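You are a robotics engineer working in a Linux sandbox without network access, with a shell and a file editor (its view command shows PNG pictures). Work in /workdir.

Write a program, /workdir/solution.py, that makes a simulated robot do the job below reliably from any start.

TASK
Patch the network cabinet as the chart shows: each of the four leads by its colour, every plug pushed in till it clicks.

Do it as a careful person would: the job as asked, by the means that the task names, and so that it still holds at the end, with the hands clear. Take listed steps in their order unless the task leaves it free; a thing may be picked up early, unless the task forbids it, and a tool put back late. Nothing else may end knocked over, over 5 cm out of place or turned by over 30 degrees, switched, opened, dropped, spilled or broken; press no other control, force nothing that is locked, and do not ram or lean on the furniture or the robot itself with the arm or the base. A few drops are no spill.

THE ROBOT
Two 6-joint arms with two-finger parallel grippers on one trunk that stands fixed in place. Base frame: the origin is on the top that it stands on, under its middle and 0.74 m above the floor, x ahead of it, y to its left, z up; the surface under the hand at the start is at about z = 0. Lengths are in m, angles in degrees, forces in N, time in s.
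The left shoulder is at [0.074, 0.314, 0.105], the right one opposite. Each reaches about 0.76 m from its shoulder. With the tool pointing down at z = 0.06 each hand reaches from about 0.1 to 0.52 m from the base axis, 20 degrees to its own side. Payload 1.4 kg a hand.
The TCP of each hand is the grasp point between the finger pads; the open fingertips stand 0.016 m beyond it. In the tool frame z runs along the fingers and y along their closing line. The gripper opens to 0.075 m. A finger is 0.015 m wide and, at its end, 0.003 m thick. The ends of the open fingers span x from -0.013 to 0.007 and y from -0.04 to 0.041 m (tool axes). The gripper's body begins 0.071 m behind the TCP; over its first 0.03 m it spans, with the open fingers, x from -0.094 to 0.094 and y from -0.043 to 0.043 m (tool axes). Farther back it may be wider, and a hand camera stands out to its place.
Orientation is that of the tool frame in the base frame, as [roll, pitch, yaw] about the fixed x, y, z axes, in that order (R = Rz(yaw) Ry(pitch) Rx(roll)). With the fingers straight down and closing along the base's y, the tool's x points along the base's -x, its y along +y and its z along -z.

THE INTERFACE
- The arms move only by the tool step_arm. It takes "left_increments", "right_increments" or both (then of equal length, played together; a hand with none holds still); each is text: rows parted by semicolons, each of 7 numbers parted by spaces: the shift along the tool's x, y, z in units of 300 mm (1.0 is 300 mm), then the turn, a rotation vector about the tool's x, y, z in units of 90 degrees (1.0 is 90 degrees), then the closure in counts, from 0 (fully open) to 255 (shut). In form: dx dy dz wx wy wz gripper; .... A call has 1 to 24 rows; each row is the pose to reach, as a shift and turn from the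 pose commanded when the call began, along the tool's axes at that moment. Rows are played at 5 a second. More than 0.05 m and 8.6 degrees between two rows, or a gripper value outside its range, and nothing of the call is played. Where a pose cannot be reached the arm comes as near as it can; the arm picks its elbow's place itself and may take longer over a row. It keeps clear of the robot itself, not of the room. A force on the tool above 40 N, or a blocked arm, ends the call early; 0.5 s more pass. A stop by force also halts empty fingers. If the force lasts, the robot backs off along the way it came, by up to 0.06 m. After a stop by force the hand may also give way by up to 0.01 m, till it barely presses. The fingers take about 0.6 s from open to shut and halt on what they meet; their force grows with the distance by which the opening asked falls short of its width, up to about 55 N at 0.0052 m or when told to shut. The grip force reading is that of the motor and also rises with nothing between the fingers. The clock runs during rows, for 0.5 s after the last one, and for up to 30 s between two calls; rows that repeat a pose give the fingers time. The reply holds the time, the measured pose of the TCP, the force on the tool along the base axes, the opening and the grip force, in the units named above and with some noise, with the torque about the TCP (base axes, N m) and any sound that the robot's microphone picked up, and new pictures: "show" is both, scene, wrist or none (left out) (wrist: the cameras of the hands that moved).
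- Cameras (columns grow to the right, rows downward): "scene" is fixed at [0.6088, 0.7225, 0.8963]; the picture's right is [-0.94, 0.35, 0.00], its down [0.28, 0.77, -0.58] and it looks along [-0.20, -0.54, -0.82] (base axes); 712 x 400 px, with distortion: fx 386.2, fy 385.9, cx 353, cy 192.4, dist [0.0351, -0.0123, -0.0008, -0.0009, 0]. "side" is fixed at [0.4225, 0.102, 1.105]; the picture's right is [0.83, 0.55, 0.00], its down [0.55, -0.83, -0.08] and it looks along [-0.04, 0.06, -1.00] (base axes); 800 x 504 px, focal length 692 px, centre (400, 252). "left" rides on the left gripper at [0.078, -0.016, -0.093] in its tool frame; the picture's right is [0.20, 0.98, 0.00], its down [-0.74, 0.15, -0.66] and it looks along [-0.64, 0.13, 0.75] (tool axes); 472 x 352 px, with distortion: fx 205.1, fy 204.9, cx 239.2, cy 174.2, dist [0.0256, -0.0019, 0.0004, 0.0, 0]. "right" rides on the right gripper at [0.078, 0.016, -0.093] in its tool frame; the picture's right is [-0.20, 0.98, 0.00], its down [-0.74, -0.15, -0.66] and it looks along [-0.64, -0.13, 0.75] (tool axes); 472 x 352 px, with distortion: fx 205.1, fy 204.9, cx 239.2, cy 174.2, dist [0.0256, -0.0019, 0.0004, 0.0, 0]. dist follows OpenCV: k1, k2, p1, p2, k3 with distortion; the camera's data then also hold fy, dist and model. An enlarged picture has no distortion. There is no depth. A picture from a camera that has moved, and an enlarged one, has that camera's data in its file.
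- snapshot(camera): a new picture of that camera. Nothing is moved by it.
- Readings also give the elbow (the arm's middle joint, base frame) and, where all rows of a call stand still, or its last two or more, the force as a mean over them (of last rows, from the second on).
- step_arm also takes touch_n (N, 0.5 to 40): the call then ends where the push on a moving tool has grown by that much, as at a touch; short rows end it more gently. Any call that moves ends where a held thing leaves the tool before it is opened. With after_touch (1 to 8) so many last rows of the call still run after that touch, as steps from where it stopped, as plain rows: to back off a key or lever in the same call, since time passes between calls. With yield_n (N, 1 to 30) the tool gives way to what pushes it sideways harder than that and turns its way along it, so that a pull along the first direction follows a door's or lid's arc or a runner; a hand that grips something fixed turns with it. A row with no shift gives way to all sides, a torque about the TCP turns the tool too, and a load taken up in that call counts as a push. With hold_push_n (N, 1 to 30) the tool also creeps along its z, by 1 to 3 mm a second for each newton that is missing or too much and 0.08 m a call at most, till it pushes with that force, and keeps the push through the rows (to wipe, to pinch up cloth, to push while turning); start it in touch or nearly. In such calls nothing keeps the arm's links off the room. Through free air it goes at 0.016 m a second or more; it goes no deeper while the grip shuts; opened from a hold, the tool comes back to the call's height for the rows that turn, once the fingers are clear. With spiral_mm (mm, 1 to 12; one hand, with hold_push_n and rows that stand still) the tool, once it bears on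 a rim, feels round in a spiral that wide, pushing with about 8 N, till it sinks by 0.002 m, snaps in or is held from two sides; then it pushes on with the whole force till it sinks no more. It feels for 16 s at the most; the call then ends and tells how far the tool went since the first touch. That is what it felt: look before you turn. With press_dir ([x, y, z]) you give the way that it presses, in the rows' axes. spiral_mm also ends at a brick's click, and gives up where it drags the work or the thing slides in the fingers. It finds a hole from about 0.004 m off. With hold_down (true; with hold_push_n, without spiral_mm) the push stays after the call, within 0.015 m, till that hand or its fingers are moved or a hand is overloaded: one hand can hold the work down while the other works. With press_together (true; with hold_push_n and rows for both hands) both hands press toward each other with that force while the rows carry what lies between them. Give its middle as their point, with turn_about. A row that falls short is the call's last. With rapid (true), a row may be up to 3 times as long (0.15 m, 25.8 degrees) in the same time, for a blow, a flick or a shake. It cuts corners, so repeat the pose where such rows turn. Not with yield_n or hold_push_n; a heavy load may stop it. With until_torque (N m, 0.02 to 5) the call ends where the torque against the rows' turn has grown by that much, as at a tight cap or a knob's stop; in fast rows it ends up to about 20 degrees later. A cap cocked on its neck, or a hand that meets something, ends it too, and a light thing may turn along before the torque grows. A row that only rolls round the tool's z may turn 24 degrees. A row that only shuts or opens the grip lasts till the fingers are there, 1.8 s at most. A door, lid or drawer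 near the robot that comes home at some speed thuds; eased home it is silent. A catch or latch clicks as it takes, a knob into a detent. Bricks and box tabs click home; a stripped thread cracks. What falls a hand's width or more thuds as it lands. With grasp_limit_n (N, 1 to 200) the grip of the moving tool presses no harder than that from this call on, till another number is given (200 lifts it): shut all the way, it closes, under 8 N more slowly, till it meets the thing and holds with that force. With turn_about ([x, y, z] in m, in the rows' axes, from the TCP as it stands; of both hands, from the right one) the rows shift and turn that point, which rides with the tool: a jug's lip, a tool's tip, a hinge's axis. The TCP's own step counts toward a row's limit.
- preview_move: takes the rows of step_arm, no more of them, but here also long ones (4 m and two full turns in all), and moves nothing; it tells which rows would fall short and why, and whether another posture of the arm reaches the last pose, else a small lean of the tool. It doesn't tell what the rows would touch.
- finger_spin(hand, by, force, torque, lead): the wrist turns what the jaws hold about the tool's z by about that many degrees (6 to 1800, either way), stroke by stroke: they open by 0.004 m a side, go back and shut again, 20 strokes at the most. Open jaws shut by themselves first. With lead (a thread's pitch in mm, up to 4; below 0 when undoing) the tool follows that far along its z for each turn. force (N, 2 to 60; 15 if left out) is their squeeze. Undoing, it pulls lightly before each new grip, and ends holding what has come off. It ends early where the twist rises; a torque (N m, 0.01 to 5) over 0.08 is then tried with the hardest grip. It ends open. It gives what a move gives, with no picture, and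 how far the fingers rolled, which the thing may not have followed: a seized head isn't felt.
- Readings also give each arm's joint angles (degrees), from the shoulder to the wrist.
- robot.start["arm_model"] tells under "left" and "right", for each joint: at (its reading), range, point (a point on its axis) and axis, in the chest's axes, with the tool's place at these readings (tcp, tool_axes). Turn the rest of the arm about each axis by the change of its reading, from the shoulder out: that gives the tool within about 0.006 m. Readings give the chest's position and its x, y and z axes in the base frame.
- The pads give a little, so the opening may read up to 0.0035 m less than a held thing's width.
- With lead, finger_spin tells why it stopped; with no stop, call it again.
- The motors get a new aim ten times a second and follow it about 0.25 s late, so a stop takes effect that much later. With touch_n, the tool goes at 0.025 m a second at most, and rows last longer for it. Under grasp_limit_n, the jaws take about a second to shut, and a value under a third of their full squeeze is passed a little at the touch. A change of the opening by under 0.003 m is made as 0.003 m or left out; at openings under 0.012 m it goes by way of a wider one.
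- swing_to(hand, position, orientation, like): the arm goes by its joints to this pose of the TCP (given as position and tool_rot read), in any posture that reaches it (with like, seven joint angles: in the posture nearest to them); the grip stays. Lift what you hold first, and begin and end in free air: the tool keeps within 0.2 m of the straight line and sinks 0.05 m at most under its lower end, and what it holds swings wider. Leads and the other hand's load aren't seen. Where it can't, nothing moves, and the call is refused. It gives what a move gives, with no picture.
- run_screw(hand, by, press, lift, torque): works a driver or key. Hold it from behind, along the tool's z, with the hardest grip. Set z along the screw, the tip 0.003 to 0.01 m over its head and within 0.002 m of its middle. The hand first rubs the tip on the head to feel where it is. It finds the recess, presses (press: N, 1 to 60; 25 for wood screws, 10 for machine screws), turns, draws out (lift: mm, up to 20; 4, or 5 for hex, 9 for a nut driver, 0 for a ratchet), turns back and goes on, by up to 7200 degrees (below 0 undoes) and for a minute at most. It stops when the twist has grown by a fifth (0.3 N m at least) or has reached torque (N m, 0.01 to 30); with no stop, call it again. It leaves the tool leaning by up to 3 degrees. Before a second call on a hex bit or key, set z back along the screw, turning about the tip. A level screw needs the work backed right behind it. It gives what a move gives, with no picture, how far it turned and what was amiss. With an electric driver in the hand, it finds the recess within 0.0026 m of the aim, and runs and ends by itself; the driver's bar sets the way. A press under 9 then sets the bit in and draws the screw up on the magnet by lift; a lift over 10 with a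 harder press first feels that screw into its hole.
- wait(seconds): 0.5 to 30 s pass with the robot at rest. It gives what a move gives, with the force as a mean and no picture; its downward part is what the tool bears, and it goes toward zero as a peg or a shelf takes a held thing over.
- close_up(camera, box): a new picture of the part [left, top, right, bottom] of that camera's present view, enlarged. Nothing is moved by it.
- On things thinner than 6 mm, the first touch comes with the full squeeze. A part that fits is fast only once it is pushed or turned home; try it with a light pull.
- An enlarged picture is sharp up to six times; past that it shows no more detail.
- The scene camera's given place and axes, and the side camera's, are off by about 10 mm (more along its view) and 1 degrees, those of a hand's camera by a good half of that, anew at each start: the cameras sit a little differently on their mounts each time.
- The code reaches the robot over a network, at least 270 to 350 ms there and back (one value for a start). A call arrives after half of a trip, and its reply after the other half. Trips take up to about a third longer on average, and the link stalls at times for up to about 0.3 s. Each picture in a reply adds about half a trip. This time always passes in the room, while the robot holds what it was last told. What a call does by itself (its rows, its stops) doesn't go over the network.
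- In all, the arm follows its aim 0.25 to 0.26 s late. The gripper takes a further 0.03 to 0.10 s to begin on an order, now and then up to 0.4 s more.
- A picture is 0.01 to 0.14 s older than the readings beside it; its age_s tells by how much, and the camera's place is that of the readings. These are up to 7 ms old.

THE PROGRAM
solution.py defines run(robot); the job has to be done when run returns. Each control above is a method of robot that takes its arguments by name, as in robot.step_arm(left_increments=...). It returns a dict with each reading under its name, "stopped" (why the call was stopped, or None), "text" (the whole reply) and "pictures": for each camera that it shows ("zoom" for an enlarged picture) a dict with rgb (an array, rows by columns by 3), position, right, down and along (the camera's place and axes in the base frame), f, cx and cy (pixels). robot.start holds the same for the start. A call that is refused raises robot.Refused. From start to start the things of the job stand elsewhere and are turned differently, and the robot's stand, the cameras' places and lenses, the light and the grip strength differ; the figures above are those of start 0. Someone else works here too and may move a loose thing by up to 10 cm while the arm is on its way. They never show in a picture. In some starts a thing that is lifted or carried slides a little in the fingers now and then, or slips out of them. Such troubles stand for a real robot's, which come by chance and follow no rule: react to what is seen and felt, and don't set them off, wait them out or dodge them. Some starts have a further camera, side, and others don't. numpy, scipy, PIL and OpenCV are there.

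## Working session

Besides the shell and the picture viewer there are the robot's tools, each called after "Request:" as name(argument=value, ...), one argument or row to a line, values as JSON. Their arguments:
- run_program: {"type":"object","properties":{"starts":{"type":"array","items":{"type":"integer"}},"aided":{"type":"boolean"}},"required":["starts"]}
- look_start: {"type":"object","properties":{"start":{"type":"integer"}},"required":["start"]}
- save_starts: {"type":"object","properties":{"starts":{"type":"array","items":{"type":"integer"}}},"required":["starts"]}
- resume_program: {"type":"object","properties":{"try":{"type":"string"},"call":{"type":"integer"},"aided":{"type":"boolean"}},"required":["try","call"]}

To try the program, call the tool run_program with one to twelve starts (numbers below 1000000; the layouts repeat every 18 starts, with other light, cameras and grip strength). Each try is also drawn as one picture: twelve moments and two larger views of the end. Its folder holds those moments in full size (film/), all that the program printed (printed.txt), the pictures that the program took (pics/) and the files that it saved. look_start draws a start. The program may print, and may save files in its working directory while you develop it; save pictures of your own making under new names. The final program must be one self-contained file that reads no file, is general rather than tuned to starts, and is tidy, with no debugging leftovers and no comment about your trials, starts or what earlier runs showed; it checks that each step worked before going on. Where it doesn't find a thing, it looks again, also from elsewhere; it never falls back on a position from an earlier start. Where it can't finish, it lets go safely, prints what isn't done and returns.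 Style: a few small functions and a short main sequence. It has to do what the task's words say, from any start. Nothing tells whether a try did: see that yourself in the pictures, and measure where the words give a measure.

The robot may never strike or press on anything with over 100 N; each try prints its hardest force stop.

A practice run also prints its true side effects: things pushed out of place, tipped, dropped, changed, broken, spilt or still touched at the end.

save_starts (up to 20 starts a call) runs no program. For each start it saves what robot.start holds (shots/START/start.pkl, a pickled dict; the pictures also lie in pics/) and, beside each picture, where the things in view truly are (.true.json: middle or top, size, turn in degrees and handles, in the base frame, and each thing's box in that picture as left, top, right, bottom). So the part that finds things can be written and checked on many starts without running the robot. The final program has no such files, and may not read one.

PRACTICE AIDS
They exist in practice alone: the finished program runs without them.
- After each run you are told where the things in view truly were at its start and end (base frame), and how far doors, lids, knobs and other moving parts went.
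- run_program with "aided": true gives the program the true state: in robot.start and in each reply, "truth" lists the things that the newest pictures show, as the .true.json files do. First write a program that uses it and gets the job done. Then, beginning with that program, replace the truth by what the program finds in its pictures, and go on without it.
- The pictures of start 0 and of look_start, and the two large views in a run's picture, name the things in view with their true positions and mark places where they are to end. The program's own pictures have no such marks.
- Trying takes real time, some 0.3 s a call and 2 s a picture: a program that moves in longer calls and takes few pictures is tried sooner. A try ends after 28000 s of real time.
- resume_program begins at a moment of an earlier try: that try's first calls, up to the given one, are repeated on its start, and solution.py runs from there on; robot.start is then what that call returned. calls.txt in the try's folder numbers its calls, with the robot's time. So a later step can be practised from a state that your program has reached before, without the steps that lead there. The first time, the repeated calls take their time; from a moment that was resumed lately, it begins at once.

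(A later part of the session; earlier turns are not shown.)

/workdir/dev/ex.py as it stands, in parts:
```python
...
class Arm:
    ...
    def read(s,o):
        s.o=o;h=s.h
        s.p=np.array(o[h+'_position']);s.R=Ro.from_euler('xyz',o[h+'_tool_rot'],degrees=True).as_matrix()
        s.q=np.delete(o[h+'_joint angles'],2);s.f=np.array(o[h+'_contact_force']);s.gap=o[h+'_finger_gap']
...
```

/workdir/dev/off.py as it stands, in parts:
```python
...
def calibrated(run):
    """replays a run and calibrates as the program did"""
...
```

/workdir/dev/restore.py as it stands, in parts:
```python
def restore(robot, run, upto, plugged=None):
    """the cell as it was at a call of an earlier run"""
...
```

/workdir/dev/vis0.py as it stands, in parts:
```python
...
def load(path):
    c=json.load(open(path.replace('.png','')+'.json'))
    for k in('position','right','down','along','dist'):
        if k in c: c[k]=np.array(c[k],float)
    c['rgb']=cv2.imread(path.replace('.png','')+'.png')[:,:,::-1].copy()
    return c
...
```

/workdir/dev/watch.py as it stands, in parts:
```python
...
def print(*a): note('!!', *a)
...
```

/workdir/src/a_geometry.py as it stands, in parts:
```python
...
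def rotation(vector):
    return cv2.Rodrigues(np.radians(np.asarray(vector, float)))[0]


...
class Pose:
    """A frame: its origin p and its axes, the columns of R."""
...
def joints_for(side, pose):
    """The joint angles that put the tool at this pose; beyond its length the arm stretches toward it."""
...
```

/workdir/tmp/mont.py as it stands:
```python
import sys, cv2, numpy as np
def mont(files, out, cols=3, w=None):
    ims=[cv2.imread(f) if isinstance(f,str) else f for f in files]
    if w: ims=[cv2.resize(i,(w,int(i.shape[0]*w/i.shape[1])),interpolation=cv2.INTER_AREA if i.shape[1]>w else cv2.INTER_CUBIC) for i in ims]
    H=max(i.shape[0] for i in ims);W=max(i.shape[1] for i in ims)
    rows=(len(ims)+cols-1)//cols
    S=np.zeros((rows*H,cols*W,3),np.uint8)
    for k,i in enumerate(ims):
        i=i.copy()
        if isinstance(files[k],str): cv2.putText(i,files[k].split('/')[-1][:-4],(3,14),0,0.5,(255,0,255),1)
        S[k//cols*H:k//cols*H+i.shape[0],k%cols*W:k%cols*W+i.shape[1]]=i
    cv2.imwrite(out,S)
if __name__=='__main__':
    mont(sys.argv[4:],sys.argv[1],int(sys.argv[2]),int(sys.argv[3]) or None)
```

```bash
cd /workdir; cat src/i_handle.py src/j_plug_in.py src/y_main.py
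```

```text
# ------------------------------------------------------------------ taking a plug

LIGHT, FIRM = 4, 50  # grips: a plug can turn in the light one
OPEN = 28  # the fingers' gap around a plug


def pinching(point, axes):
    """The tool's pose with its pinch at a point."""
    return Pose(point - axes @ PINCH, axes)


class Grasp:
    """A way to take a lying plug. It is cheap with the camera over the nose, the hand about upright and room to spare."""

    def __init__(self, reverse, skew, lean, aside, hold, room):
        self.turn, self.lean, self.aside, (self.along, self.gap, cost), self.room = reverse + skew, lean, aside, hold, room
        self.awkward = reverse or self.along != HOLDS[0][0] or lean > 15  # it only serves to lay the plug anew
        self.cost = (cost + 35 * bool(self.awkward) + abs(lean) / 2 + max(lean, 0) / 2 + abs(aside)
                     + abs(skew) * (.4 + (OPEN - self.gap) / 10) + 10 * (3 - room))

    def pose(self, plug):
        facing = heading(plug.R[:, 0]) + self.turn
        return pinching(plug(self.along * X), rotation(self.aside * upright(0, 0, facing).R[:, 0]) @ tool_axes(facing, self.lean))

    def sweep(self, plug):
        """Points that the fingertips come down on and pass over."""
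        return grid(Pose(plug(self.along * X), upright(0, 0, heading(plug.R[:, 0]) + self.turn).R), 7, self.gap / 2 + 4, 1)


HOLDS = ((-6, OPEN, 0), (-6, 21, 4), (8, OPEN, 4), (8, 21, 8), (20, 20, 16), (-21, 21, 12), (-21, 14, 20))  # place along the plug, gap, cost
GRASPS = [Grasp(*each) for each in product((0, 180), (0, -14, 14, -28, 28), (0, -10, 6, -22, 14, 26, 38), (0, -8, 8, -17, 17), HOLDS, (3, .5))]


def best_grasp(cell, plug):
    """The cheapest grasp that has room and that the arm can get to, with its cost; leads in the way and failures make it dearer."""
    covered, refused = litter(cell, plug), []

    def cost(grasp):
        tried = sum(np.exp(-(np.divide(grasp.pose(plug).apart(each), (10, 25)) ** 2).sum()) for each in cell.failed
                    if np.linalg.norm(each.p - plug.p) < 45)
        return grasp.cost + 250 * covered(grasp.sweep(plug)) + 30 * tried

    for grasp in sorted(GRASPS, key=cost):
        pose = grasp.pose(plug)
        if (len(refused) < 20 and all(pose.apart(each)[1] > 15 for each in refused)
                and cell.room(pose(finger_edges(grasp.gap))).min() > grasp.room and cell.allows(pose, -5) and cell.allows(pose + 25 * Z)):
            if cell.route([pose + 25 * Z, pose], LOW):
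                return grasp, cost(grasp)
            refused.append(pose)
    return None, np.inf


def approach(cell, colour, plug, grasp):
    """Brings the open fingers over a plug. Gives the plug's pose as seen from there, and the grasp."""
    hand = cell.hand
    for attempt in range(5):
        last, pose, hand.closure = plug.p, grasp.pose(plug), closure_for(grasp.gap)
        hover = pose + 35 * Z if cell.allows(pose + 35 * Z) else pose + 25 * Z
        cell.travel(hover, CRUISE if hand.pose.apart(hover)[0] > 40 else 0)
        plug = next(plugs_in_sight(cell, colour, plug.p), None)
        if not plug:
            raise Trouble('the plug is no longer where it was')
        cell.last_seen[colour] = plug.p
        grasp, cost = best_grasp(cell, plug)
        if not grasp:
            raise Trouble('the plug cannot be reached')
        if np.less(grasp.pose(plug).apart(pose), (9, 20)).all() or attempt > 1 and np.linalg.norm(plug.p - last) < 6:
            return plug, grasp
    raise Trouble('the plug does not stay where it is seen')


def take(cell, plug, grasp):
    """Sets the fingers down around a plug, grips it and lifts it."""
    hand, pose = cell.hand, grasp.pose(plug)
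    cell.failed.append(pose)
    hand.closure = closure_for(grasp.gap)
    cell.travel(pose + 25 * Z, 0)
    hand.line(pose + 14 * Z)
    hand.settle(pose + 14 * Z, 1.2, 3)
    hand.line(hand.target + (-19 * Z), 5, touch_n=8)
    hand.ease()
    if hand.pose.p[2] > pose.p[2] + 7:
        raise Trouble('the fingers do not get down to the plug')
    hand.grip(0, FIRM)
    hand.line(hand.target + 20 * Z, 10)
    if not 3 < hand.gap < 19:
        raise Trouble('the fingers have missed the plug')
    hand.load = np.array([*FINGERTIPS, *pose.local(plug([33 * X, -24 * X]))])
    cell.failed.pop()


def let_go(hand):
    hand.grip(OPEN)
    hand.load = FINGERTIPS
    hand.line(hand.target @ Pose(-35 * Z), 10)


def lay_down(cell, colour, axes, nose, height=8):
    """Lays the held plug beside the cabinet where it is easy to take. At the tool's `axes` its nose has the heading `nose`."""
    hand, last = cell.hand, cell.last_seen[colour]
    places = [cell.cabinet((u, v, 6)) for u in range(-300, 301, 20) for v in range(-240, 91, 30)]
    places = [place for place in places if np.linalg.norm(place - last) > 25 and not inside(cell.cabinet.local(place), TRAY, 55)]
    covered, options = litter(cell), []
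    for place in places:
        cost = (np.linalg.norm(place - last) + 600 * covered(grid(Pose(place), 36, 36, 3))
                + sum(3 * max(np.linalg.norm(place - each) - 200, 0) for each in cell.sockets_with(colour)))
        options += [(cost + .5 * abs(turn), turn, place + (height - 6) * Z) for turn in range(-180, 180, 15)
                    if abs(wrap(nose + turn - cell.homeward(place))) < 70]
    for _, turn, place in sorted(options, key=lambda option: option[0]):
        goal, again = pinching(place, rotation(turn * Z) @ axes), pinching(place, tool_axes(nose + turn, 0))
        if (hand.margin(again + 35 * Z) > 15 and cell.allows(again, 15) and cell.allows(goal, -5) and cell.allows(goal + 25 * Z)
                and cell.room(place) > 45 and cell.route([goal + 20 * Z, goal, again], LOW - 15)):
            cell.travel(goal + 20 * Z, LOW - 15)
            hand.line(goal, 5, touch_n=8)
            cell.last_seen[colour] = place
            break
    let_go(hand)


class Held:
    """The plug between the fingers: its pose in the tool's frame, as last seen."""

    def __init__(self, cell, colour):
        self.cell, self.hand, self.colour = cell, cell.hand, colour
        self.rolled = colour != 'black' and self.hand.gap < 12.3  # gripped by its broad faces
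        self.parts = plug_parts(colour, self.rolled)
        self.measure()

    def measure(self):
        """Looks at the plug: here, or else over the bare table. A black one does not show against the cabinet."""
        cell, hand = self.cell, self.hand
        if not 9 < hand.gap < 15.5:
            raise Trouble('the plug is not between the fingers')
        here = hand.target
        elsewhere = (pinching(cell.cabinet((u, v, 75)), here.R) for u in (-250, -200, 200, 250) for v in (20, -60, -140))
        elsewhere = (pose for pose in sorted(elsewhere, key=lambda pose: here.apart(pose)[0])
                     if hand.target.apart(pose)[0] > 45 and cell.allows(pose, 10) and cell.route([pose], LOW))
        for attempt in range(3):
            camera, middle = (cell.cabinet.local(hand.pose(point)) for point in (hand.mount.p, (0, 0, 22)))
            behind = camera + (middle - camera) * np.outer(camera[2] - (0, FACE), 1 / (camera - middle)[2])
            if self.colour != 'black' or not inside(behind, TRAY, 15).any() or attempt == 2:
                self.pose = fit_held(hand.look(hand.pose((0, 0, 18)), 3.2), self.colour, self.parts)
                if self.pose:
                    self.tip, self.angle = self.pose(self.parts[2][:, 0].max() * X), droop(self.pose)
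                    hand.load = np.array([*FINGERTIPS, self.tip, self.pose(-24 * X)])
                    return
            cell.travel(next(elsewhere, here), LOW)
        raise Trouble('the plug does not sit well in the fingers')

    def tip_at(self, point, facing, tilt=0):
        """The tool's pose that has the plug's tip at a point and its nose `tilt` from straight down."""
        axes = tool_axes(facing, self.angle - tilt)
        return Pose(point - axes @ self.tip, axes)


def choose_plug(cell, colour, name):
    """Looks for the free plugs of a lead until it sees one that can be taken; gives it and the grasp."""
    near = cell.last_seen.get(colour, cell.cabinet(socket_place(name) * (9, 0, 0)))
    anchors = cell.sockets_with(colour)
    for anchor in anchors:
        near = anchor + (near - anchor) * min(1, 190 / np.linalg.norm(near - anchor))
    for pose in viewpoints(cell, near):
        cell.travel(pose)
        choices = [(plug, *best_grasp(cell, plug)) for plug in islice(plugs_in_sight(cell, colour), 2 - len(anchors))]
        choices = sorted((each for each in choices if each[1]), key=lambda each: each[2] + np.linalg.norm(each[0].p - cell.cabinet.p) / 4)
        if choices:
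            return choices[0][:2]
    raise Trouble('no free plug is to be seen that can be taken')


def fetch(cell, colour, name):
    """Finds a free plug of the lead and takes it. One that lies awkwardly is first laid anew."""
    for _ in range(4):
        plug, grasp = approach(cell, colour, *choose_plug(cell, colour, name))
        take(cell, plug, grasp)
        if not grasp.awkward:
            return Held(cell, colour)
        lay_down(cell, colour, grasp.pose(plug).R, heading(plug.R[:, 0]) + (grasp.turn + 90) % 180 - 90)
    raise Trouble('the plug keeps lying awkwardly')


# ------------------------------------------------------------------ plugging in

NOSE_DOWN = 27  # the largest angle between the fingers and a plug at which it can be pushed in


def turning_path(cell, held, u, lean, final=12):
    """Poses that dip the plug's tip behind the switch and draw it against the switch until the fingers are there too, and two
    that raise the hand again. They lie well beyond where the hand gets, since the wrist gives way."""
    def behind(distance, height, axes):
        return pinching(cell.cabinet((u, SWITCH[3] + distance, FACE + height)), axes)

    tilt = max(min(40, held.angle - 12), held.angle - lean)
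    dipped = held.tip_at(cell.cabinet((u, SWITCH[3] + 5 + held.rolled, FACE - 13)), cell.front, tilt)
    _, distance, height = cell.cabinet.local(dipped(PINCH)) - (0, SWITCH[3], FACE)
    leaning, end = dipped.R, tool_axes(cell.front, final)
    return [behind(distance + 10, 38, leaning), behind(distance, min(max(height, 7), 11), leaning), behind(distance - 14, -2, leaning),
            behind(-12, -4, dipped.toward(Pose(R=end), .2).R), behind(-14, -3, end), behind(13, 2, end), behind(14, 48, end)]


def loosen(hand):
    """Eases the grip until a plug can turn in it."""
    for _ in range(3):
        hand.grip(0, LIGHT)
        if hand.squeeze < 10:
            return
        hand.grip(0, FIRM)


def turn_nose_down(cell, held):
    """Turns the plug between the fingers until it points nearly along them."""
    hand, wish = cell.hand, 90 * np.sign(cell.cabinet.local(cell.last_seen[held.colour])[0])
    spots = sorted(range(-110, 111, 10), key=lambda u: abs(u - wish) - 6 * min([30] + [abs(u - SOCKETS[each][0]) for each in cell.plugged]))
    for attempt in range(5):
        if held.angle < NOSE_DOWN + 3 * attempt:
            return
        paths = (turning_path(cell, held, u, lean) for lean in (50, 43, 36) for u in spots)
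        path = next((path for path in paths if all(cell.allows(pose, -3) for pose in path) and cell.route(path, LOW)), None)
        if not path or attempt == 4:
            break
        cell.travel(path[0], LOW)
        hand.settle(path[0], 1.5)
        loosen(hand)
        path = [pose + (hand.target.p - hand.pose.p) for pose in path]
        hand.trace(sum((straight(a, b, 4, 4) for a, b in zip([hand.target] + path[1:], path[1:5])), []))
        hand.grip(0, FIRM)
        hand.trace(straight(hand.target, path[5], 8) + straight(path[5], path[6], 12))
        held.measure()
    raise Trouble('the plug cannot be turned nose down')


def view_of_sockets(cell):
    """A picture whose pose is corrected by the free sockets that it shows."""
    view = cell.hand.look()
    free = [each for each in SOCKETS if each not in cell.plugged and view.shows(cell.socket(each), 10)]
    sockets = {each: find_socket(view, cell.cabinet, each, 6) for each in free}
    sockets = {each: pixel for each, pixel in sockets.items() if pixel is not None}
    if sockets:
        correct(view, cell.cabinet, sockets)
    return view


def locate_socket(cell, name):
    """Where the hand has to think the socket, by what its camera sees from here."""
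    return cell.hand.pose(view_of_sockets(cell).tool.local(cell.socket(name)))


def feel_tip(cell, held):
    """Sets the plug's tip down on the box under it. The camera, which is unsure of its distance, then has it on a known plane."""
    hand = cell.hand
    hand.line(hand.target + (FACE - 6 - hand.pose(held.tip)[2]) * Z, 4)
    view = view_of_sockets(cell)
    ray = view.tool(held.tip) - view.pose.p
    held.tip = view.tool.local(view.pose.p + ray * np.clip((FACE - view.pose.p[2]) / ray[2], .94, 1.06))
    hand.line(hand.target + 14 * Z, 7)


def press(hand, force, **options):
    """Pushes straight down and tells whether something has clicked."""
    if hand.follow([hand.q] * 10, hold_push_n=force, press_dir=(hand.aim.R.T @ -Z).tolist(), **options):
        hand.aim, hand.adrift = hand.reading + (hand.sag - max(hand.force[2], 0) / STIFFNESS * Z), True
    hand.ease()
    return hand.clicked


def insert(cell, held, name, attempt):
    """Lines the upright plug up over its socket and pushes it in. Tells whether it has clicked."""
    hand, socket = cell.hand, cell.socket(name)
    side = 90 * np.sign(SOCKETS[name][0]) * (-1) ** attempt
    turns = (side, -side) if held.rolled else (0, side / 3, -side / 3, side / 1.5, -side / 1.5) if name in ROUND else (0,)
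    for turn in turns:
        over, home = (held.tip_at(socket + height * Z, cell.front + turn) for height in (15, -12))
        if cell.allows(over, -8) and cell.allows(home, -8) and cell.route([over, home], LOW):
            break
    else:
        raise Trouble('the socket is out of reach')
    cell.travel(over + -12 * upright(0, 0, cell.front + turn).R[:, 0], LOW)
    feel_tip(cell, held)
    hand.settle(held.tip_at(socket + 12 * Z, cell.front + turn), 2)
    socket = locate_socket(cell, name)
    hand.settle(held.tip_at(socket + 4 * Z, cell.front + turn), .7)
    hand.clicked = False
    hand.line(hand.target + (-9 * Z), 3, touch_n=5)
    if press(hand, 28, spiral_mm=5) or hand.pose(held.tip)[2] < socket[2] - 5 and press(hand, 30):
        return True
    hand.line(hand.target + (socket[2] + 18 - hand.pose(held.tip)[2]) * Z, 5)
    return False


# ------------------------------------------------------------------ the job

ORDER = ('green', 'red', 'yellow', 'black')


def free_hand(cell, colour):
    """Lays down what the fingers hold and lifts the hand clear."""
    hand = cell.hand
    try:
        hand.line(hand.target + 15 * Z, 8)
        if hand.closure == 255 and hand.gap > 3:
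            return lay_down(cell, colour, tool_axes(0, -20), 0, 26)
    except Trouble as trouble:
        print('while laying the plug down: %s' % trouble)
    let_go(hand)


def connect(cell, colour, name):
    """Puts a free plug of the lead into a socket."""
    try:
        held = fetch(cell, colour, name)
        for attempt in range(3):
            turn_nose_down(cell, held)
            if insert(cell, held, name, attempt):
                cell.plugged[name] = colour
                return let_go(cell.hand)
            held.measure()
        raise Trouble('the plug does not click in')
    except Trouble as trouble:
        print('%s plug for %s: %s' % (colour, name, trouble))
        free_hand(cell, colour)


def run(robot):
    cell, plan = survey(robot)
    for colour in ORDER:
        for name in plan[colour]:
            for _ in range(3):
                if name not in cell.plugged:
                    connect(cell, colour, name)
    cell.travel(cell.hand.tool_at(lookout(cell.hand, cell.cabinet.p, CRUISE)))
    print('not done:', [name for names in plan.values() for name in names if name not in cell.plugged])
```

```bash
cd /workdir; for f in dev/hook.py dev/watch.py dev/restore.py dev/logs.py dev/mk.sh dev/x7.py dev/x8.py dev/off.py tmp/nt.sh tmp/lg.py tmp/pv.py tmp/at.py tmp/dh.py tmp/t34.py tmp/t37.py; do echo "### $f"; cat $f; done; ls runs | tail -30
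```

```text
### dev/hook.py
# ---- development hooks
import pickle, time
np.set_printoptions(suppress=True, precision=1, linewidth=250)
LOG = []
class Spy:
    def __init__(s, robot):
        s.r = robot; s.start = robot.start; s.Refused = robot.Refused; s.n = 0; s.last = robot.start; s.f = open('log.pkl', 'wb')
        pickle.dump(('start', {}, robot.start), s.f)
    def __getattr__(s, name):
        def call(**kw):
            o = getattr(s.r, name)(**kw); s.n += 1; s.last = o
            pickle.dump((name, kw, o), s.f); s.f.flush()
            return o
        return call
import traceback
def guarded(main):
    def run(robot):
        try: main(Spy(robot))
        except Exception: print(''.join(traceback.format_exc().splitlines(True)[-5:])[-500:])
    return run
### dev/watch.py
# ---- logs the truth beside the program's beliefs (aided runs); never feeds it back
NOTES = open('notes.txt', 'w'); W = {}
def note(*a):
    NOTES.write(' '.join([str(W['spy'].n)] + [str(x) for x in a]) + '\n'); NOTES.flush()
def fixed_shot(at=None, zoom=1, cam=None):
    r = W['spy']; pics = r.start['pictures']; cam = cam or ('side' if 'side' in pics else 'scene'); c = pics[cam]
    if at is None: return r.snapshot(camera=cam)
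    size = np.array(c['rgb'].shape[1::-1]); l = camera_pose(c).local(at); m = np.array([c['cx'], c['cy']]) + c['f'] * l[:2] / l[2]
    k = np.clip(m - size / zoom / 2, 0, size - size / zoom)
    return r.close_up(camera=cam, box=[float(v) for v in (*k, *k + size / zoom)])
def true_near(point, colour):
    """the true plug nearest to a point, in the cabinet's frame"""
    cell = W['cell']; ts = [t for t in W.get('truth') or [] if t['name'] == colour + ' plug']
    if not ts: return None
    t = min(ts, key=lambda t: np.linalg.norm(W['T'].local(np.array(t['centre']) * 1e3) - cell.cabinet.local(point)))
    return W['T'].local(np.array(t['centre']) * 1e3).round().astype(int), t['tilt'], int(wrap(t['yaw'] - 90 - heading(-W['T'].R[:, 1])))
def watch(name, after, owner=None):
    space = owner.__dict__ if owner else globals(); f = space[name]
    def g(*a, **k):
        out = f(*a, **k); after(out, *a, **k); return out
    setattr(owner, name, g) if owner else space.__setitem__(name, g)
def _survey(out, robot):
    W['cell'] = out[0]; t = [t for t in robot.start.get('truth') or [] if t['name'] == 'network cabinet']
    W['T'] = upright(t[0]['centre'][0] * 1e3, t[0]['centre'][1] * 1e3, t[0]['yaw']) if t else None
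    h = out[0].hand; c = out[0]; pickle.dump((h.offsets, h.mount.p, h.mount.R, c.cabinet.p, c.cabinet.R, h.base.p, h.base.R), open('cal.pkl', 'wb'))
    pickle.dump((h.side, c.chart.p, c.chart.R, out[1]), open('cell.pkl', 'wb'))
    note('survey', h.side, 'PLAN WRONG' * (out[1] != {'yellow': ('LINE IN', 'UPLINK'), 'green': ('BEDROOM', '1'), 'red': ('WALL PAD', '2'), 'black': ('DC OUT', 'POWER')}))
watch('survey', _survey)
def _look(out, hand, *a, **k): W['truth'] = W['spy'].last.get('truth')
watch('look', _look, Hand)
def said(p): c = W['cell']; return '%s az %d' % (c.cabinet.local(p.p).round().astype(int), wrap(heading(p.R[:, 0]) - c.front))
watch('approach', lambda o, cell, colour, *a: note(' grasp', said(o[0]), 'cost %d' % o[1].cost, *([o[1].turn, o[1].lean, o[1].aside, o[1].along, o[1].gap] if o[1].cost else []), '| true', true_near(o[0].p, colour)))
watch('lay_down', lambda o, cell, colour, *a: note(' laid', cell.cabinet.local(cell.last_seen[colour]).round()))
def _measure(o, held):
    h = held.hand; W['held'] = held; t = true_near(h.pose(held.pose.p), held.colour)
    lean = np.degrees(np.arcsin(-unit(h.pose.R[:, 0] * (1, 1, 0)) @ h.pose.R[:, 2]))
    note('  held', held.pose.p, '%.0f' % held.angle, 'R' * held.rolled, *(('| %.0f%+d' % (lean, t[1]), 'err', (W['cell'].cabinet.local(h.pose(held.pose(1.5 * X))) - t[0]).round()) if t else ()))
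watch('measure', _measure, Held)
def _locate(o, cell, name): W['socket'] = o
watch('locate_socket', _locate)
_feel = feel_tip
def feel_tip(cell, held):
    old = held.tip; _feel(cell, held); note('  felt', '%.1f' % ((held.tip - old) @ unit(old - cell.hand.mount.p)))
_press0 = press
def press(hand, force, **k):
    W['before'] = W['cell'].cabinet.R.T @ (hand.pose(W['held'].tip) - W['socket']); return _press0(hand, force, **k)
def _press(o, hand, force, *a, **k):
    r = W['spy'].last; c = W['cell']
    note('  press', W['before'], c.cabinet.R.T @ (hand.pose(W['held'].tip) - W['socket']), 'SNAP' * hand.clicked)
watch('press', _press)
_connect = connect
def connect(cell, colour, name):
    note(colour, name); _connect(cell, colour, name); note('=>', 'IN' if name in cell.plugged else 'failed', 't=%d' % W['spy'].last.get('time', 0))
    if name in cell.plugged and SOCKETS[name][1] < 0: W['shot'] = True
watch('choose_plug', lambda o, cell, *a: fixed_shot(cell.cabinet.p, 1.4))
def print(*a): note('!!', *a)
_run = run
def run(robot):
    W['spy'] = Spy(robot)
    try: _run(W['spy'])
    except Exception: note('CRASH', ''.join(traceback.format_exc().splitlines(True)[-7:])[-700:])
### dev/restore.py
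def restore(robot, run, upto, plugged=None):
    """the cell as it was at a call of an earlier run"""
    import types
    if hasattr(robot, 'r'): open('parent', 'w').write(run)
    with open(f'/workdir/runs/{run}/log.pkl', 'rb') as f: L = [pickle.load(f) for _ in range(upto + 1)]
    side, cp2, cR2, plan = pickle.load(open(f'/workdir/runs/{run}/cell.pkl', 'rb'))
    h = Hand(types.SimpleNamespace(start=L[0][2]), side); h.robot = robot
    for n, k, o in L[1:]:
        if side + '_position' in o: h.read(o)
        if n == 'swing_to' and k['hand'] == side: a = k['orientation']; h.aim = Pose(np.array(k['position']) * 1e3, rotation(a[2] * Z) @ rotation(a[1] * Y) @ rotation(a[0] * X))
        if side + '_increments' in k and n == 'step_arm':
            r = np.array(k[side + '_increments'].split(';')[-1].split(), float); h.closure = int(r[6]); h.aim = h.aim @ Pose(r[:3] * 300, rotation(r[3:6] * 90))
            if o['stopped'] or 'out of reach' in o['text']: h.aim = h.reading
            elif 'hold_push_n' in k: h.aim = h.reading + -max(h.force[2], 0) / STIFFNESS * Z
    h.adrift = True
    h.offsets, mp, mR, cp, cR, bp, bR = pickle.load(open(f'/workdir/runs/{run}/cal.pkl', 'rb')); h.mount = Pose(mp, mR); h.base = Pose(bp, bR)
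    cell = Cell(h, Pose(cp, cR)); cell.chart = Pose(cp2, cR2); cell.plugged = dict(plugged or {})
    robot.start = L[0][2]; _survey((cell, plan), robot)
    return cell, plan
### dev/logs.py
import pickle
def calls(run):
    out=[]
    with open(f'/workdir/runs/{run}/log.pkl','rb') as f:
        while True:
            try: out.append(pickle.load(f))
            except EOFError: return out
### dev/mk.sh
#!/bin/bash
cd /workdir; cat src/[a-y]_*.py "$@" > solution.py
### dev/x7.py
ORDER = ('black',)
### dev/x8.py
def state(t, z=2):
    c = W['cell']; h = c.hand; h.look(h.pose((0, 0, 18)), z); p = h.pose(PINCH); q = true_near(p, 'black')
    note(t, 'cmd', c.cabinet.local(h.target(PINCH))[1:].round(), 'is', c.cabinet.local(p)[1:].round(), 'lean %.0f' % np.degrees(np.arcsin(h.pose.R[:, 2] @ c.cabinet.R[:, 1])), 'true', q[0][1:], q[1], 'F', (h.force @ c.cabinet.R)[1:].round(), h.gap)
    return q
def _run(robot):
    cell, plan = restore(robot, '029_start0', 82); h = cell.hand; cell.last_seen['black'] = cell.cabinet((326, 49, 4)); cell.view = h.look()
    held = Held(cell, 'black')
    for final in (-4,):
        path = turning_path(cell, held, 90, 50, final)
        cell.travel(path[0], LOW); h.settle(path[0], 1.5)
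        loosen(h)
        path = [pose + (h.target.p - h.pose.p) for pose in path]
        for i, goal in enumerate(path[1:]):
            h.trace(straight(h.target, goal, 4, 4))
            if i == 3: h.grip(0, FIRM)
            if i in (2, 3): state('step')
        cell.travel(pinching(cell.cabinet((200, 20, 75)), tool_axes(cell.front, 12)), LOW); q = state('out', 3.2)
        held.angle = 12 + q[1]; held.tip = h.pose.local(cell.cabinet(q[0])) * (1, 0, 1) + 24 * (rotation(held.angle * Y) @ Z); note(held.tip)
    W['held'] = held
    if insert(cell, held, 'DC OUT', 0):
        cell.plugged['DC OUT'] = 'black'; let_go(h); fixed_shot(cell.cabinet.p, 1.4); connect(cell, 'black', 'POWER')
### dev/off.py
"""offline helpers"""
import sys,glob,pickle,importlib,types,numpy as np,cv2
sys.path[:0]=['/workdir/dev','/workdir/tmp']
from logs import calls
from mont import mont
exec(''.join(open(f).read() for f in sorted(glob.glob('/workdir/src/[a-y]_*.py'))))
np.set_printoptions(suppress=True,precision=1,linewidth=220)
def replay(run):
    """hands and the list of (call index, side, view)"""
    L=calls(run)
    if 'left' not in L[0][2].get('pictures',{}):
        import os;L[0]=calls(open(f'/workdir/runs/{run}/parent').read().strip())[0]
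    r=types.SimpleNamespace(start=L[0][2]);H={s:Hand(r,s) for s in('left','right')};V=[]
    for i,(n,k,o) in enumerate(L):
        if 'left_position' in o:
            for h in H.values(): h.read(o)
        for name,p in o.get('pictures',{}).items():
            side=k.get('camera') if name=='zoom' else name
            if side in H: v=View(H[side],p);v.index=i;v.truth=o.get('truth');V.append(v)
    return L,H,V
def true_pose(L,name):
    t=[t for n,k,o in L for t in o.get('truth') or [] if t['name']==name][0]
    return upright(t['centre'][0]*1e3,t['centre'][1]*1e3,t['yaw'])
def runs(n): return sorted([r.split('/')[-1] for r in glob.glob(f'/workdir/runs/{n}_*')],key=lambda r:int(r.split('start')[1]))
def calibrated(run):
    """replays a run and calibrates as the program did"""
    L,H,V=replay(run);T=true_pose(L,'network cabinet')
    side=min(SHOULDER,key=lambda s:abs(T.local(SHOULDER[s])[0]));h=H[side];V=[v for v in V if v.hand is h]
    import os
    f=f'/workdir/runs/{run}/cal.pkl'
    if os.path.exists(f): h.offsets,mp,mR,cp,cR,*b=pickle.load(open(f,'rb'));h.mount=Pose(mp,mR);cab=Pose(cp,cR);h.base=Pose(*b)
    else:
        stop=min([v.index for v in V if 5<v.gap<70]+[1e9]);vs=[v for v in V if v.index<stop]
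        for z in [v for v in vs if v.f>250]:
            c=guess_cabinet(z)[1];s=match_sockets(z,c,30)
            if len(s)>=7: break
        cab=calibrate(h,c,[(z,s)])[0];S=[(z,s)]
        for v in vs: v.place()
        S+=[(v,match_sockets(v,cab,20)) for v in vs if v.f<250 and v.index>z.index];S=[s for s in S if s[1]]
        cab,e=calibrate(h,cab,S,fingertips([v for v in vs if v.f<250]))
        pickle.dump((h.offsets,h.mount.p,h.mount.R,cab.p,cab.R),open(f,'wb'))
    for v in V: v.play=np.zeros(6);v.place()
    return L,h,V,cab,T
def draw(v,parts,plug,k=2):
    im=cv2.resize(v.rgb,None,fx=k,fy=k,interpolation=cv2.INTER_CUBIC)[...,::-1].copy()
    for p in parts: cv2.polylines(im,[cv2.convexHull(((v.project(plug(p))+.5)*k*8).astype(np.int32))],True,(255,0,255),1,cv2.LINE_AA,3)
    return im
def droop_(held): return heading(held.R[[2,0],0])
### tmp/nt.sh
#!/bin/bash
# nt.sh run [from [to]] : compact notes
awk -v a=${2:-0} -v b=${3:-99999} '$1+0>=a && $1+0<=b' /workdir/runs/$1/notes.txt | sed -E 's/array\(//; s/\]\), /] /; s/,//g; s/ +/ /g; s/\[ /[/g; s/it sank and be//; s/\. / /g; s/\.\]/]/g; s/ plug for [A-Z0-9 ]+:/:/; s/[()]//g' | cut -c1-150
### tmp/lg.py
exec(open('/workdir/dev/off.py').read())
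run,a,b=sys.argv[1],int(sys.argv[2]),int(sys.argv[3]);L,h,V,cab,T=calibrated(run);side=h.side;h.read(L[0][2]);aim=h.reading
for i,(n,k,o) in list(enumerate(L))[:b]:
    if side+'_position' in o: h.read(o)
    if n=='preview_move' and i>=a and 'short' in o['text']: print(i,'preview',o['text'][22:150])
    if side+'_increments' in k and n=='step_arm':
        r=np.array(k[side+'_increments'].split(';')[-1].split(),float);aim=aim@Pose(r[:3]*300,rotation(r[3:6]*90));h.aim=aim;tg=h.target;oor='out of reach' in o['text']
        if o['stopped'] or oor and h.reading.apart(aim)[0]>4: aim=h.reading
        elif 'hold_push_n' in k: aim=h.reading+-max(h.force[2],0)/1.2*Z
        if i>=a: print(i,*[f'{a[:5]}={b}' for a,b in k.items() if 'incr' not in a and a!='press_dir'],'cmd',cab.local(tg(PINCH)),'is',cab.local(h.pose(PINCH)),'lean %.0f'%np.degrees(np.arcsin((cab.R.T@h.pose.R[:,2])[1])),'F',(h.force@T.R).round(),'%.1f/%.0f'%(h.gap,h.squeeze),o.get('heard') or '',(o.get('stopped') or '').split('): ')[-1][:30],o['text'].split('far as the arm can: ')[1].split('\n')[0][:110] if oor else '')
### tmp/pv.py
"""pv.py run cols width call... : the pictures of these calls (nearest earlier call with a picture)"""
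import sys;sys.path[:0]=['/workdir/dev','/workdir/tmp']
from logs import calls;from mont import mont;import cv2,numpy as np
ims=[];cache={}
run=sys.argv[1]
for a in sys.argv[4:]:
    if a.startswith('0') and '_' in a: run=a;continue
    L=cache.setdefault(run,None) or calls(run);cache[run]=L
    fixed=a.endswith('f');i=int(a.rstrip('f'))
    while not(isinstance(L[i][2],dict) and L[i][2].get('pictures') and (L[i][1].get('camera') in('side','scene'))==fixed): i-=1
    im=np.ascontiguousarray(list(L[i][2]['pictures'].values())[0]['rgb'][...,::-1]);cv2.putText(im,str(i),(3,18),0,.7,(255,0,255),2);ims.append(im)
mont(ims,'/workdir/tmp/m.png',int(sys.argv[2]),int(sys.argv[3]))
### tmp/at.py
"""the program's state at a call of a run, offline; previews say yes"""
exec(open('/workdir/dev/off.py').read());exec(open('/workdir/dev/restore.py').read())
def _survey(*a): pass
class Fake:
    Refused=KeyError
    def preview_move(s,**k): return {'text':''}
def at(run,call,plugged=None):
    cell,plan=restore(Fake(),run,call,plugged);L=calls(run);h=cell.hand;h.adrift=False
    views=[(i,View(h,list(o['pictures'].values())[0])) for i,(n,k,o) in enumerate(L[:call+1]) if k.get('camera')==h.side and i>call-14]
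    return cell,views
### tmp/dh.py
"""data set of in-hand views with the true pose in the tool's frame"""
exec(open('/workdir/tmp/ds.py').read())
def build_held(run):
    L,h,V,cab,T=calibrated(run);M=cab@T.inverse();out=[]
    side,cp2,cR2,plan=pickle.load(open(f'/workdir/runs/{run}/cell.pkl','rb'))
    for v in V:
        if not 640<v.f<670 or not v.truth or not 9<v.gap<15.5: continue
        ts=[(np.linalg.norm(M(np.array(t['centre'])*1e3)-v.tool(PINCH)),t) for t in v.truth if t['name'].endswith(' plug')]
        if not ts or min(t[0] for t in ts)>20: continue
        t=min(ts,key=lambda t:t[0])[1];lean=np.degrees(np.arcsin(-unit(v.tool.R[:,0]*(1,1,0))@v.tool.R[:,2]))
        out.append(dict(run=run,i=v.index,rgb=v.rgb,f=v.f,centre=v.centre,gap=v.gap,pose=(v.pose.p,v.pose.R),tool=(v.tool.p,v.tool.R),mount=h.mount.p,side=side,cab=(cab.p,cab.R),chart=(cp2,cR2),plugged={},
            colour=t['name'].split()[0],p=v.tool.local(M(np.array(t['centre'])*1e3)),lean=lean,tilt=t['tilt']))
    return out
def held_cases(rs):
    for run in rs:
        f=f'/workdir/tmp/dh_{run}.pkl'
        if not os.path.exists(f): pickle.dump(build_held(run),open(f,'wb'))
        yield from pickle.load(open(f,'rb'))
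def evaluate(D,show=False):
    R=[];ims=[]
    for d in D:
        v,cell=view_of(d);c=d['colour'];rolled=c!='black' and d['gap']<12.3;parts=plug_parts(c,rolled);f=fit_held(v,c,parts)
        if not f: R.append([c=='black',rolled,np.nan,np.nan,np.nan,np.nan,np.nan]);ims.append((d,v,parts,None,'none'));continue
        a=min((d['lean']+d['tilt'],d['lean']-d['tilt']),key=lambda a:abs(a-droop(f)));ray=unit(d['p']-d['mount']);e=f(1.5*(c!='black')*X)-d['p']
        n=np.array([np.cos(np.radians(a)),0,-np.sin(np.radians(a))])
        R.append([c=='black',rolled,a,droop(f)-a,e@ray,e@unit(np.cross(ray,Y)),(d['p']-(-2,0,10))@n]);ims.append((d,v,parts,f,'%d/%d %.0f'%(droop(f),a,e@ray)))
    R=np.array(R,float)
    for name,m in (('flat',(R[:,0]==0)&(R[:,1]==0)),('rolled',R[:,1]==1),('black',R[:,0]==1)):
        for lo,hi in ((-20,42),(42,70),(70,140)):
            k=m&(R[:,2]>lo)&(R[:,2]<=hi)
            if k.any(): print(name,lo,hi,k.sum(),'angle,ray,across,axis mean',R[k,3:].mean(0),'sd',R[k,3:].std(0),'max',abs(R[k,3]).max().round())
    print('none',np.isnan(R[:,2]).sum(),'of',len(R))
    return R,ims
def show(ims,cols=6):
    out=[]
    for d,v,parts,f,t in ims:
        im=draw(v,parts,v.tool@f,1) if f else v.rgb[...,::-1].copy()
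        if d['colour']=='black': im=(255*(im/255)**.6).astype(np.uint8)
        im=cv2.getRectSubPix(im,(240,300),tuple(map(float,v.project(v.tool((4,0,17))))));cv2.putText(im,t,(2,16),0,.6,(255,0,255),2);cv2.putText(im,'%s %d'%(d['run'][1:].replace('_start',':'),d['i']),(2,292),0,.55,(255,128,0),2);out.append(im)
    mont(out,'/workdir/tmp/m.png',cols,220)
### tmp/t34.py
exec(open('/workdir/tmp/dh.py').read())
D=list(held_cases(['025_start1','025_start2','025_start5','025_start13','029_start0','031_start0','033_start0','034_start0']))
D=[d for d in D if d['colour']=='black']+[d for d in D if d['colour']!='black'][::2]
import time;t0=time.time()
for a in sys.argv[1:]:
    exec(a);print(a);R,ims=evaluate(D)
print((time.time()-t0)/len(D))
k=np.argsort(-np.nan_to_num(abs(R[:,3]),nan=99));show([ims[i] for i in k[:6]])
### tmp/t37.py
exec(open('/workdir/tmp/dh.py').read())
D=list(held_cases(sys.argv[1:]));R,ims=evaluate(D);show(ims)
015_start5
016_start2
017_start2
018_start2
019_start2
020_start1
020_start13
020_start2
020_start5
021_start13
022_start1
023_start1
024_start13
024_start2
024_start5
025_start1
025_start13
025_start2
025_start5
026_start2
027_start5
028_start5
029_start0
029_start3
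029_start8
030_start0
031_start0
032_start0
033_start0
034_start0
```

```bash
cd /workdir; for r in 024_start13 024_start2 024_start5 025_start1 025_start2 025_start5 025_start13 027_start5 033_start0 034_start0; do echo "# $r"; tmp/nt.sh $r | grep -E "press|felt" | sed -E 's/^[0-9]+ //' | tr '\n' ';' | sed 's/felt/\nfelt/g'; echo; done
```

```text
# 024_start13

# 024_start2

# 024_start5

# 025_start1
press [-2.2 -5.2 -2.8] went [0 0 0] ;press [-2.1 3.5 -4.2] went [0 0 0] ;press [0.7 7.8 -17.4] went [2.2 7.1 -13.5] snap ;press [0.6 2 -15.3] went [-0.4 0.6 -6.2] snap ;press [0.6 4 -17.1] went [0.2 0.4 -6.1] snap ;
# 025_start2
press [-6.2 5.3 -0.9] went [0 0 0] ;press [-0.7 3.6 -17.4] went [-0.1 1.4 -7.9] snap ;press [-1.3 3.1 -17.1] went [-0.3 0.4 -7 ] snap ;press [-0 4.3 -17.8] went [-1.8 4.5 -13.3] snap ;press [5.6 10.3 -1.9] went [0 0 0] ;press [12 0.1 -3.7] went [0 0 0] ;press [8.2 7.4 -2.9] went [0 0 0] ;
# 025_start5
press [2.3 10.2 0.9] went [0 0 0] ;press [0.2 5.2 -17.4] went [-0.1 1.1 -6.4] snap ;press [-7.9 8.8 0.7] went [0 0 0] ;press [7.3 6.4 6.3] went [0 0 0] ;press [1.4 4.7 -17.9] went [-0.6 2 -6.5] snap ;press [-3.4 3.4 5.8] went [0 0 0] ;press [6.6 4.8 3.2] went [0 0 0] ;press [2.7 7.9 -1.1] went [0 0 0] ;press [3.4 11.1 0.7] went [0 0 0] ;press [-4.7 6 -4.8] went [0 0 0] ;press [8 6.2 -3.2] went [0 0 0] ;press [6.4 9.7 -2.8] went [0 0 0] ;press [-9.4 1.7 0.5] went [0 0 0] ;press [2 8.8 0.6] went [0 0 0] ;press [2.5 7.4 1.1] went [0 0 0] ;press [-7.5 -1.9 -5.3] went [0 0 0] ;press [-11 -1.7 -5.1] went [0 0 0] ;press [-7.6 5.1 -4.4] went [0 0 0] ;press [-5.7 6.4 -2.3] went [0 0 0] ;
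# 025_start13
press [-8.5 5.7 7.4] went [0 0 0] ;press [0.2 4.6 -16.6] went [0.8 3.7 -12.9] snap ;press [-0 4.3 -15.9] went [0.4 3.4 -12.9] snap ;
# 027_start5

felt -4.9;press [-0.2 -0.9 -4.1] [0.1 0.4 -15.4] SNAP;
felt -3.7;press [-0.4 0.7 -3.2] [-0.2 1.6 -15.1] SNAP;
felt -4.4;press [-0.3 -0.4 -3.9] [0.2 0.3 -14.8] SNAP;
felt -5.7;press [-1.7 -0.2 -3.3] [-4.9 0.7 -14.3] SNAP;
# 033_start0

felt -4.0;press [-0.7 -1.9 -0.2] [-3.9 7.8 6.6] ;
# 034_start0

felt -2.8;press [-1 0.8 -0.4] [1.3 7.1 4.1] ;
```

```bash
cd /workdir; du -sh runs/02[6-9]* runs/03* ; ls runs/034_start0; df -h . | tail -1; nproc; free -g | head -2
```

```text
4.3M	runs/026_start2
24M	runs/027_start5
1.7M	runs/028_start5
29M	runs/029_start0
4.0K	runs/029_start3
4.0K	runs/029_start8
7.6M	runs/030_start0
3.6M	runs/031_start0
13M	runs/032_start0
8.2M	runs/033_start0
5.0M	runs/034_start0
cal.pkl
calls.txt
cell.pkl
film.png
log.pkl
notes.txt
parent
printed.txt
solution.py
/dev/vda        252G  2.2G   79G   3% /
2
               total        used        free      shared  buff/cache   available
Mem:               3           0           3           0           0           3
```

```bash
cd /workdir; cat > dev/hook.py <<'EOF'
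# ---- development hooks
import pickle, time, traceback
np.set_printoptions(suppress=True, precision=1, linewidth=250)
class Spy:
    def __init__(s, robot):
        s.r = robot; s.start = robot.start; s.Refused = robot.Refused; s.n = 0; s.k = 0; s.last = robot.start; s.f = open('log.pkl', 'wb')
        pickle.dump(('start', {}, robot.start), s.f)
    def __getattr__(s, name):
        def call(**kw):
            o = getattr(s.r, name)(**kw); s.n += 1; s.last = o
            if s.f.tell() > 30e6: s.f.close(); s.k += 1; s.f = open('log%02d.pkl' % s.k, 'wb')
            pickle.dump((name, kw, o), s.f); s.f.flush()
            return o
        return call
EOF
cat > dev/logs.py <<'EOF'
import pickle,glob
def calls(run,upto=10**9):
    out=[]
    for name in sorted(glob.glob(f'/workdir/runs/{run}/log*.pkl')):
        with open(name,'rb') as f:
            while len(out)<=upto:
                try: out.append(pickle.load(f))
                except (EOFError,pickle.UnpicklingError): break
    return out
EOF
python - <<'EOF'
s=open('/workdir/dev/restore.py').read()
s=s.replace("""    with open(f'/workdir/runs/{run}/log.pkl', 'rb') as f: L = [pickle.load(f) for _ in range(upto + 1)]
""","""    G = {}; exec(open('/workdir/dev/logs.py').read(), G); L = G['calls'](run, upto)
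""")
open('/workdir/dev/restore.py','w').write(s)
EOF
cat > tmp/t40.py <<'EOF'
exec(open('/workdir/dev/off.py').read())
run=sys.argv[1];L,h,V,cab,T=calibrated(run);side=h.side;h.read(L[0][2]);aim=h.reading;R=[];qp=None;ok=True
for i,(n,k,o) in enumerate(L):
    if side+'_position' in o: h.read(o)
    if side+'_increments' in k and n=='step_arm':
        rows=[np.array(r.split(),float) for r in k[side+'_increments'].split(';')];r=rows[-1];a0=aim;aim=aim@Pose(r[:3]*300,rotation(r[3:6]*90))
        if o['stopped'] or 'hold_push_n' in k: break
        qa=joints_for(side,aim);q=joints_for(side,h.reading)
        if qp is not None and i>int(sys.argv[2]): print(i,len(rows),'dcmd',(qa-qap).round(1),'dq',(q-qp).round(1),'lag',(qa-q).round(1))
        qp,qap=q,qa
EOF
python tmp/t40.py 027_start5 40 | tail -12; tmp/nt.sh 027_start5 | head -14; head -3 runs/034_start0/calls.txt | cut -c1-200; wc -l runs/034_start0/calls.txt
```

```text
0 survey right 
1 held [5 0 8.5] 89 | -0+90 err [1 -2 -1]
9 held [-8.6 -0.3 20.3] 24 | 12+11 err [2 3 -4]
14 felt -4.9
19 press [-0.2 -0.9 -4.1] [0.1 0.4 -15.4] SNAP
21 green 1
30 grasp [-199 -16 6] az -33 cost 0 | true [-199 -17 8] 81 -34
40 held [4 -0.1 6.3] 81 | 0+81 err [0 -1 -2]
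48 held [-9.3 -0.4 17.4] 21 | 12+7 err [1 4 -5]
53 felt -3.7
58 press [-0.4 0.7 -3.2] [-0.2 1.6 -15.1] SNAP
60 => IN t=182
60 yellow LINE IN
76 grasp [-179 -255 4] az 27 cost 0 | true [-180 -256 6] 90 27
1 1.5 s step_arm
2 3.9 s step_arm
3 5.4 s step_arm
116 runs/034_start0/calls.txtTraceback (most recent call last):
  File "/workdir/tmp/t40.py", line 2, in <module>
    run=sys.argv[1];L,h,V,cab,T=calibrated(run);side=h.side;h.read(L[0][2]);aim=h.reading;R=[];qp=None;ok=True
                                ~~~~~~~~~~^^^^^
  File "<string>", line 27, in calibrated
  File "<string>", line 12, in replay
FileNotFoundError: [Errno 2] No such file or directory: '/workdir/runs/027_start5/parent'
```

```bash
cd /workdir; python tmp/t40.py 029_start0 60 | head -24; tmp/nt.sh 029_start0 | head -8
```

```text
64 24 dcmd [ 64.9  28.8  -4.3 -13.    7.6 -69.8] dq [ 64.9  28.4  -4.3 -12.5   8.5 -69.5] lag [ 0.1  0.5 -0.4  0.  -0.4  0.1]
65 9 dcmd [ -4.3  20.8   3.3 -24.6  -1.1  -4.1] dq [ -4.   20.9   3.1 -24.5  -1.   -4. ] lag [-0.2  0.4 -0.2 -0.1 -0.5 -0.1]
70 5 dcmd [ -3.3  22.6 -38.8  32.4  -5.3  25. ] dq [ -3.5  22.3 -38.1  31.7  -5.6  24.6] lag [-0.1  0.7 -0.9  0.6 -0.2  0.4]
75 1 dcmd [-0.2 -0.3  2.7 -2.5  0.  -0.1] dq [-0.2  0.1  1.8 -1.8 -0.1 -0. ] lag [-0.   0.3 -0.  -0.1 -0.2  0.3]
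76 1 dcmd [-0.   0.1  2.4 -2.4  0.  -0. ] dq [ 0.   0.1  2.4 -2.4  0.  -0.1] lag [-0.1  0.2 -0.  -0.2 -0.2  0.4]
77 1 dcmd [-0.1  0.2 -0.  -0.2 -0.2  0.4] dq [-0.  -0.1  0.5 -0.6 -0.1  0.6] lag [-0.1  0.5 -0.5  0.3 -0.3  0.2]
78 4 dcmd [-0.   0.4  3.5 -4.   0.  -0. ] dq [-0.   0.7  2.6 -2.9  0.   0.1] lag [-0.   0.3  0.5 -0.8 -0.3  0.1]
79 1 dcmd [ 0.  -0.1 -0.8  1.  -0.   0. ] dq [-0.   0.  -0.5  0.4 -0.  -0. ] lag [-0.   0.1  0.2 -0.1 -0.3  0.1]
80 2 dcmd [0. 0. 0. 0. 0. 0.] dq [-0.   0.1 -0.2  0.2  0.   0. ] lag [-0.   0.   0.3 -0.3 -0.3  0.1]
81 3 dcmd [ 0.  -0.4 -3.9  4.3 -0.   0. ] dq [ 0.  -0.3 -3.4  3.8 -0.1  0.1] lag [-0.  -0.1 -0.2  0.2 -0.2 -0. ]
85 11 dcmd [ 30.1 -48.   59.5 -45.7   5.4  54.7] dq [ 30.2 -48.1  59.5 -45.3   5.1  54.4] lag [-0.1  0.  -0.2 -0.3  0.1  0.3]
86 1 dcmd [-0.1  0.  -0.2 -0.3  0.1  0.3] dq [-0.1 -0.1 -0.1 -0.2  0.3  0.2] lag [-0.1  0.1 -0.3 -0.3 -0.   0.4]
87 2 dcmd [0. 0. 0. 0. 0. 0.] dq [-0.1  0.  -0.3  0.  -0.1  0.2] lag [-0.   0.1 -0.  -0.3  0.   0.2]
88 24 dcmd [ -0.7  13.  -13.7  23.5  -3.6   0.5] dq [ -0.8  12.5 -13.   22.7  -3.2   0.8] lag [ 0.   0.6 -0.7  0.5 -0.3 -0.1]
89 14 dcmd [ -0.4   2.5 -11.8   9.3  -0.1  -0.4] dq [ -0.3   2.8 -11.9   9.2   0.   -0.4] lag [ 0.   0.3 -0.5  0.5 -0.4 -0.1]
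90 2 dcmd [0. 0. 0. 0. 0. 0.] dq [-0.   0.1 -0.3  0.3 -0.2 -0. ] lag [ 0.   0.2 -0.2  0.3 -0.2 -0. ]
93 5 dcmd [-17.4   4.4  -2.4  -2.   -3.6 -17.1] dq [-17.4   4.2  -2.2  -1.7  -3.2 -16.9] lag [-0.1  0.4 -0.4 -0.1 -0.6 -0.2]
97 5 dcmd [ 19.2 -25.2  36.6 -40.8   8.5  16.4] dq [ 19.1 -25.   36.4 -40.6   7.2  16. ] lag [ 0.1  0.2 -0.2 -0.3  0.6  0.3]
98 1 dcmd [ 0.1  0.2 -0.2 -0.3  0.6  0.3] dq [ 0.3 -0.  -0.  -0.   1.3  0.3] lag [-0.1  0.4 -0.4 -0.6 -0.1  0.2]
99 1 dcmd [-0.2  0.2 -0.2 -0.3 -0.7 -0.1] dq [-0.3  0.3 -0.2 -0.6 -0.4 -0.1] lag [-0.1  0.3 -0.4 -0.3 -0.3  0.2]
100 2 dcmd [0. 0. 0. 0. 0. 0.] dq [ 0.   0.1 -0.1 -0.   0.   0. ] lag [-0.1  0.2 -0.3 -0.3 -0.3  0.2]
101 24 dcmd [ -1.   16.6 -20.7  34.1  -4.7   1.1] dq [ -1.2  16.5 -20.9  33.7  -4.7   1.2] lag [ 0.   0.3 -0.1  0.2 -0.3  0. ]
102 16 dcmd [ -0.6   4.  -13.6   9.6  -0.1  -0.5] dq [ -0.6   4.3 -13.6   9.7  -0.1  -0.3] lag [ 0.1 -0.1 -0.1  0.1 -0.3 -0.2]
103 2 dcmd [0. 0. 0. 0. 0. 0.] dq [ 0.1  0.  -0.4  0.2  0.  -0.1] lag [-0.1 -0.1  0.2 -0.1 -0.3 -0.1]
49 survey left 
49 black DC OUT
73 grasp [326 49 5] az 26 cost 0 | true [325 48 6] 90 27
82 held [1.6 0.6 12.9] 82 | -0+90 err [1 1 -3]
94 held [1.2 0.8 12.8] 89 | 12+84 err [-1 4 -5]
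107 held [0.8 0.9 12.9] 90 | 12+86 err [-1 5 -6]
119 held [0.1 1.1 13 ] 95 | 12+91 err [-1 5 -6]
131 held [-0.3 1.2 13.2] 98 | 12+94 err [-2 6 -7]
```

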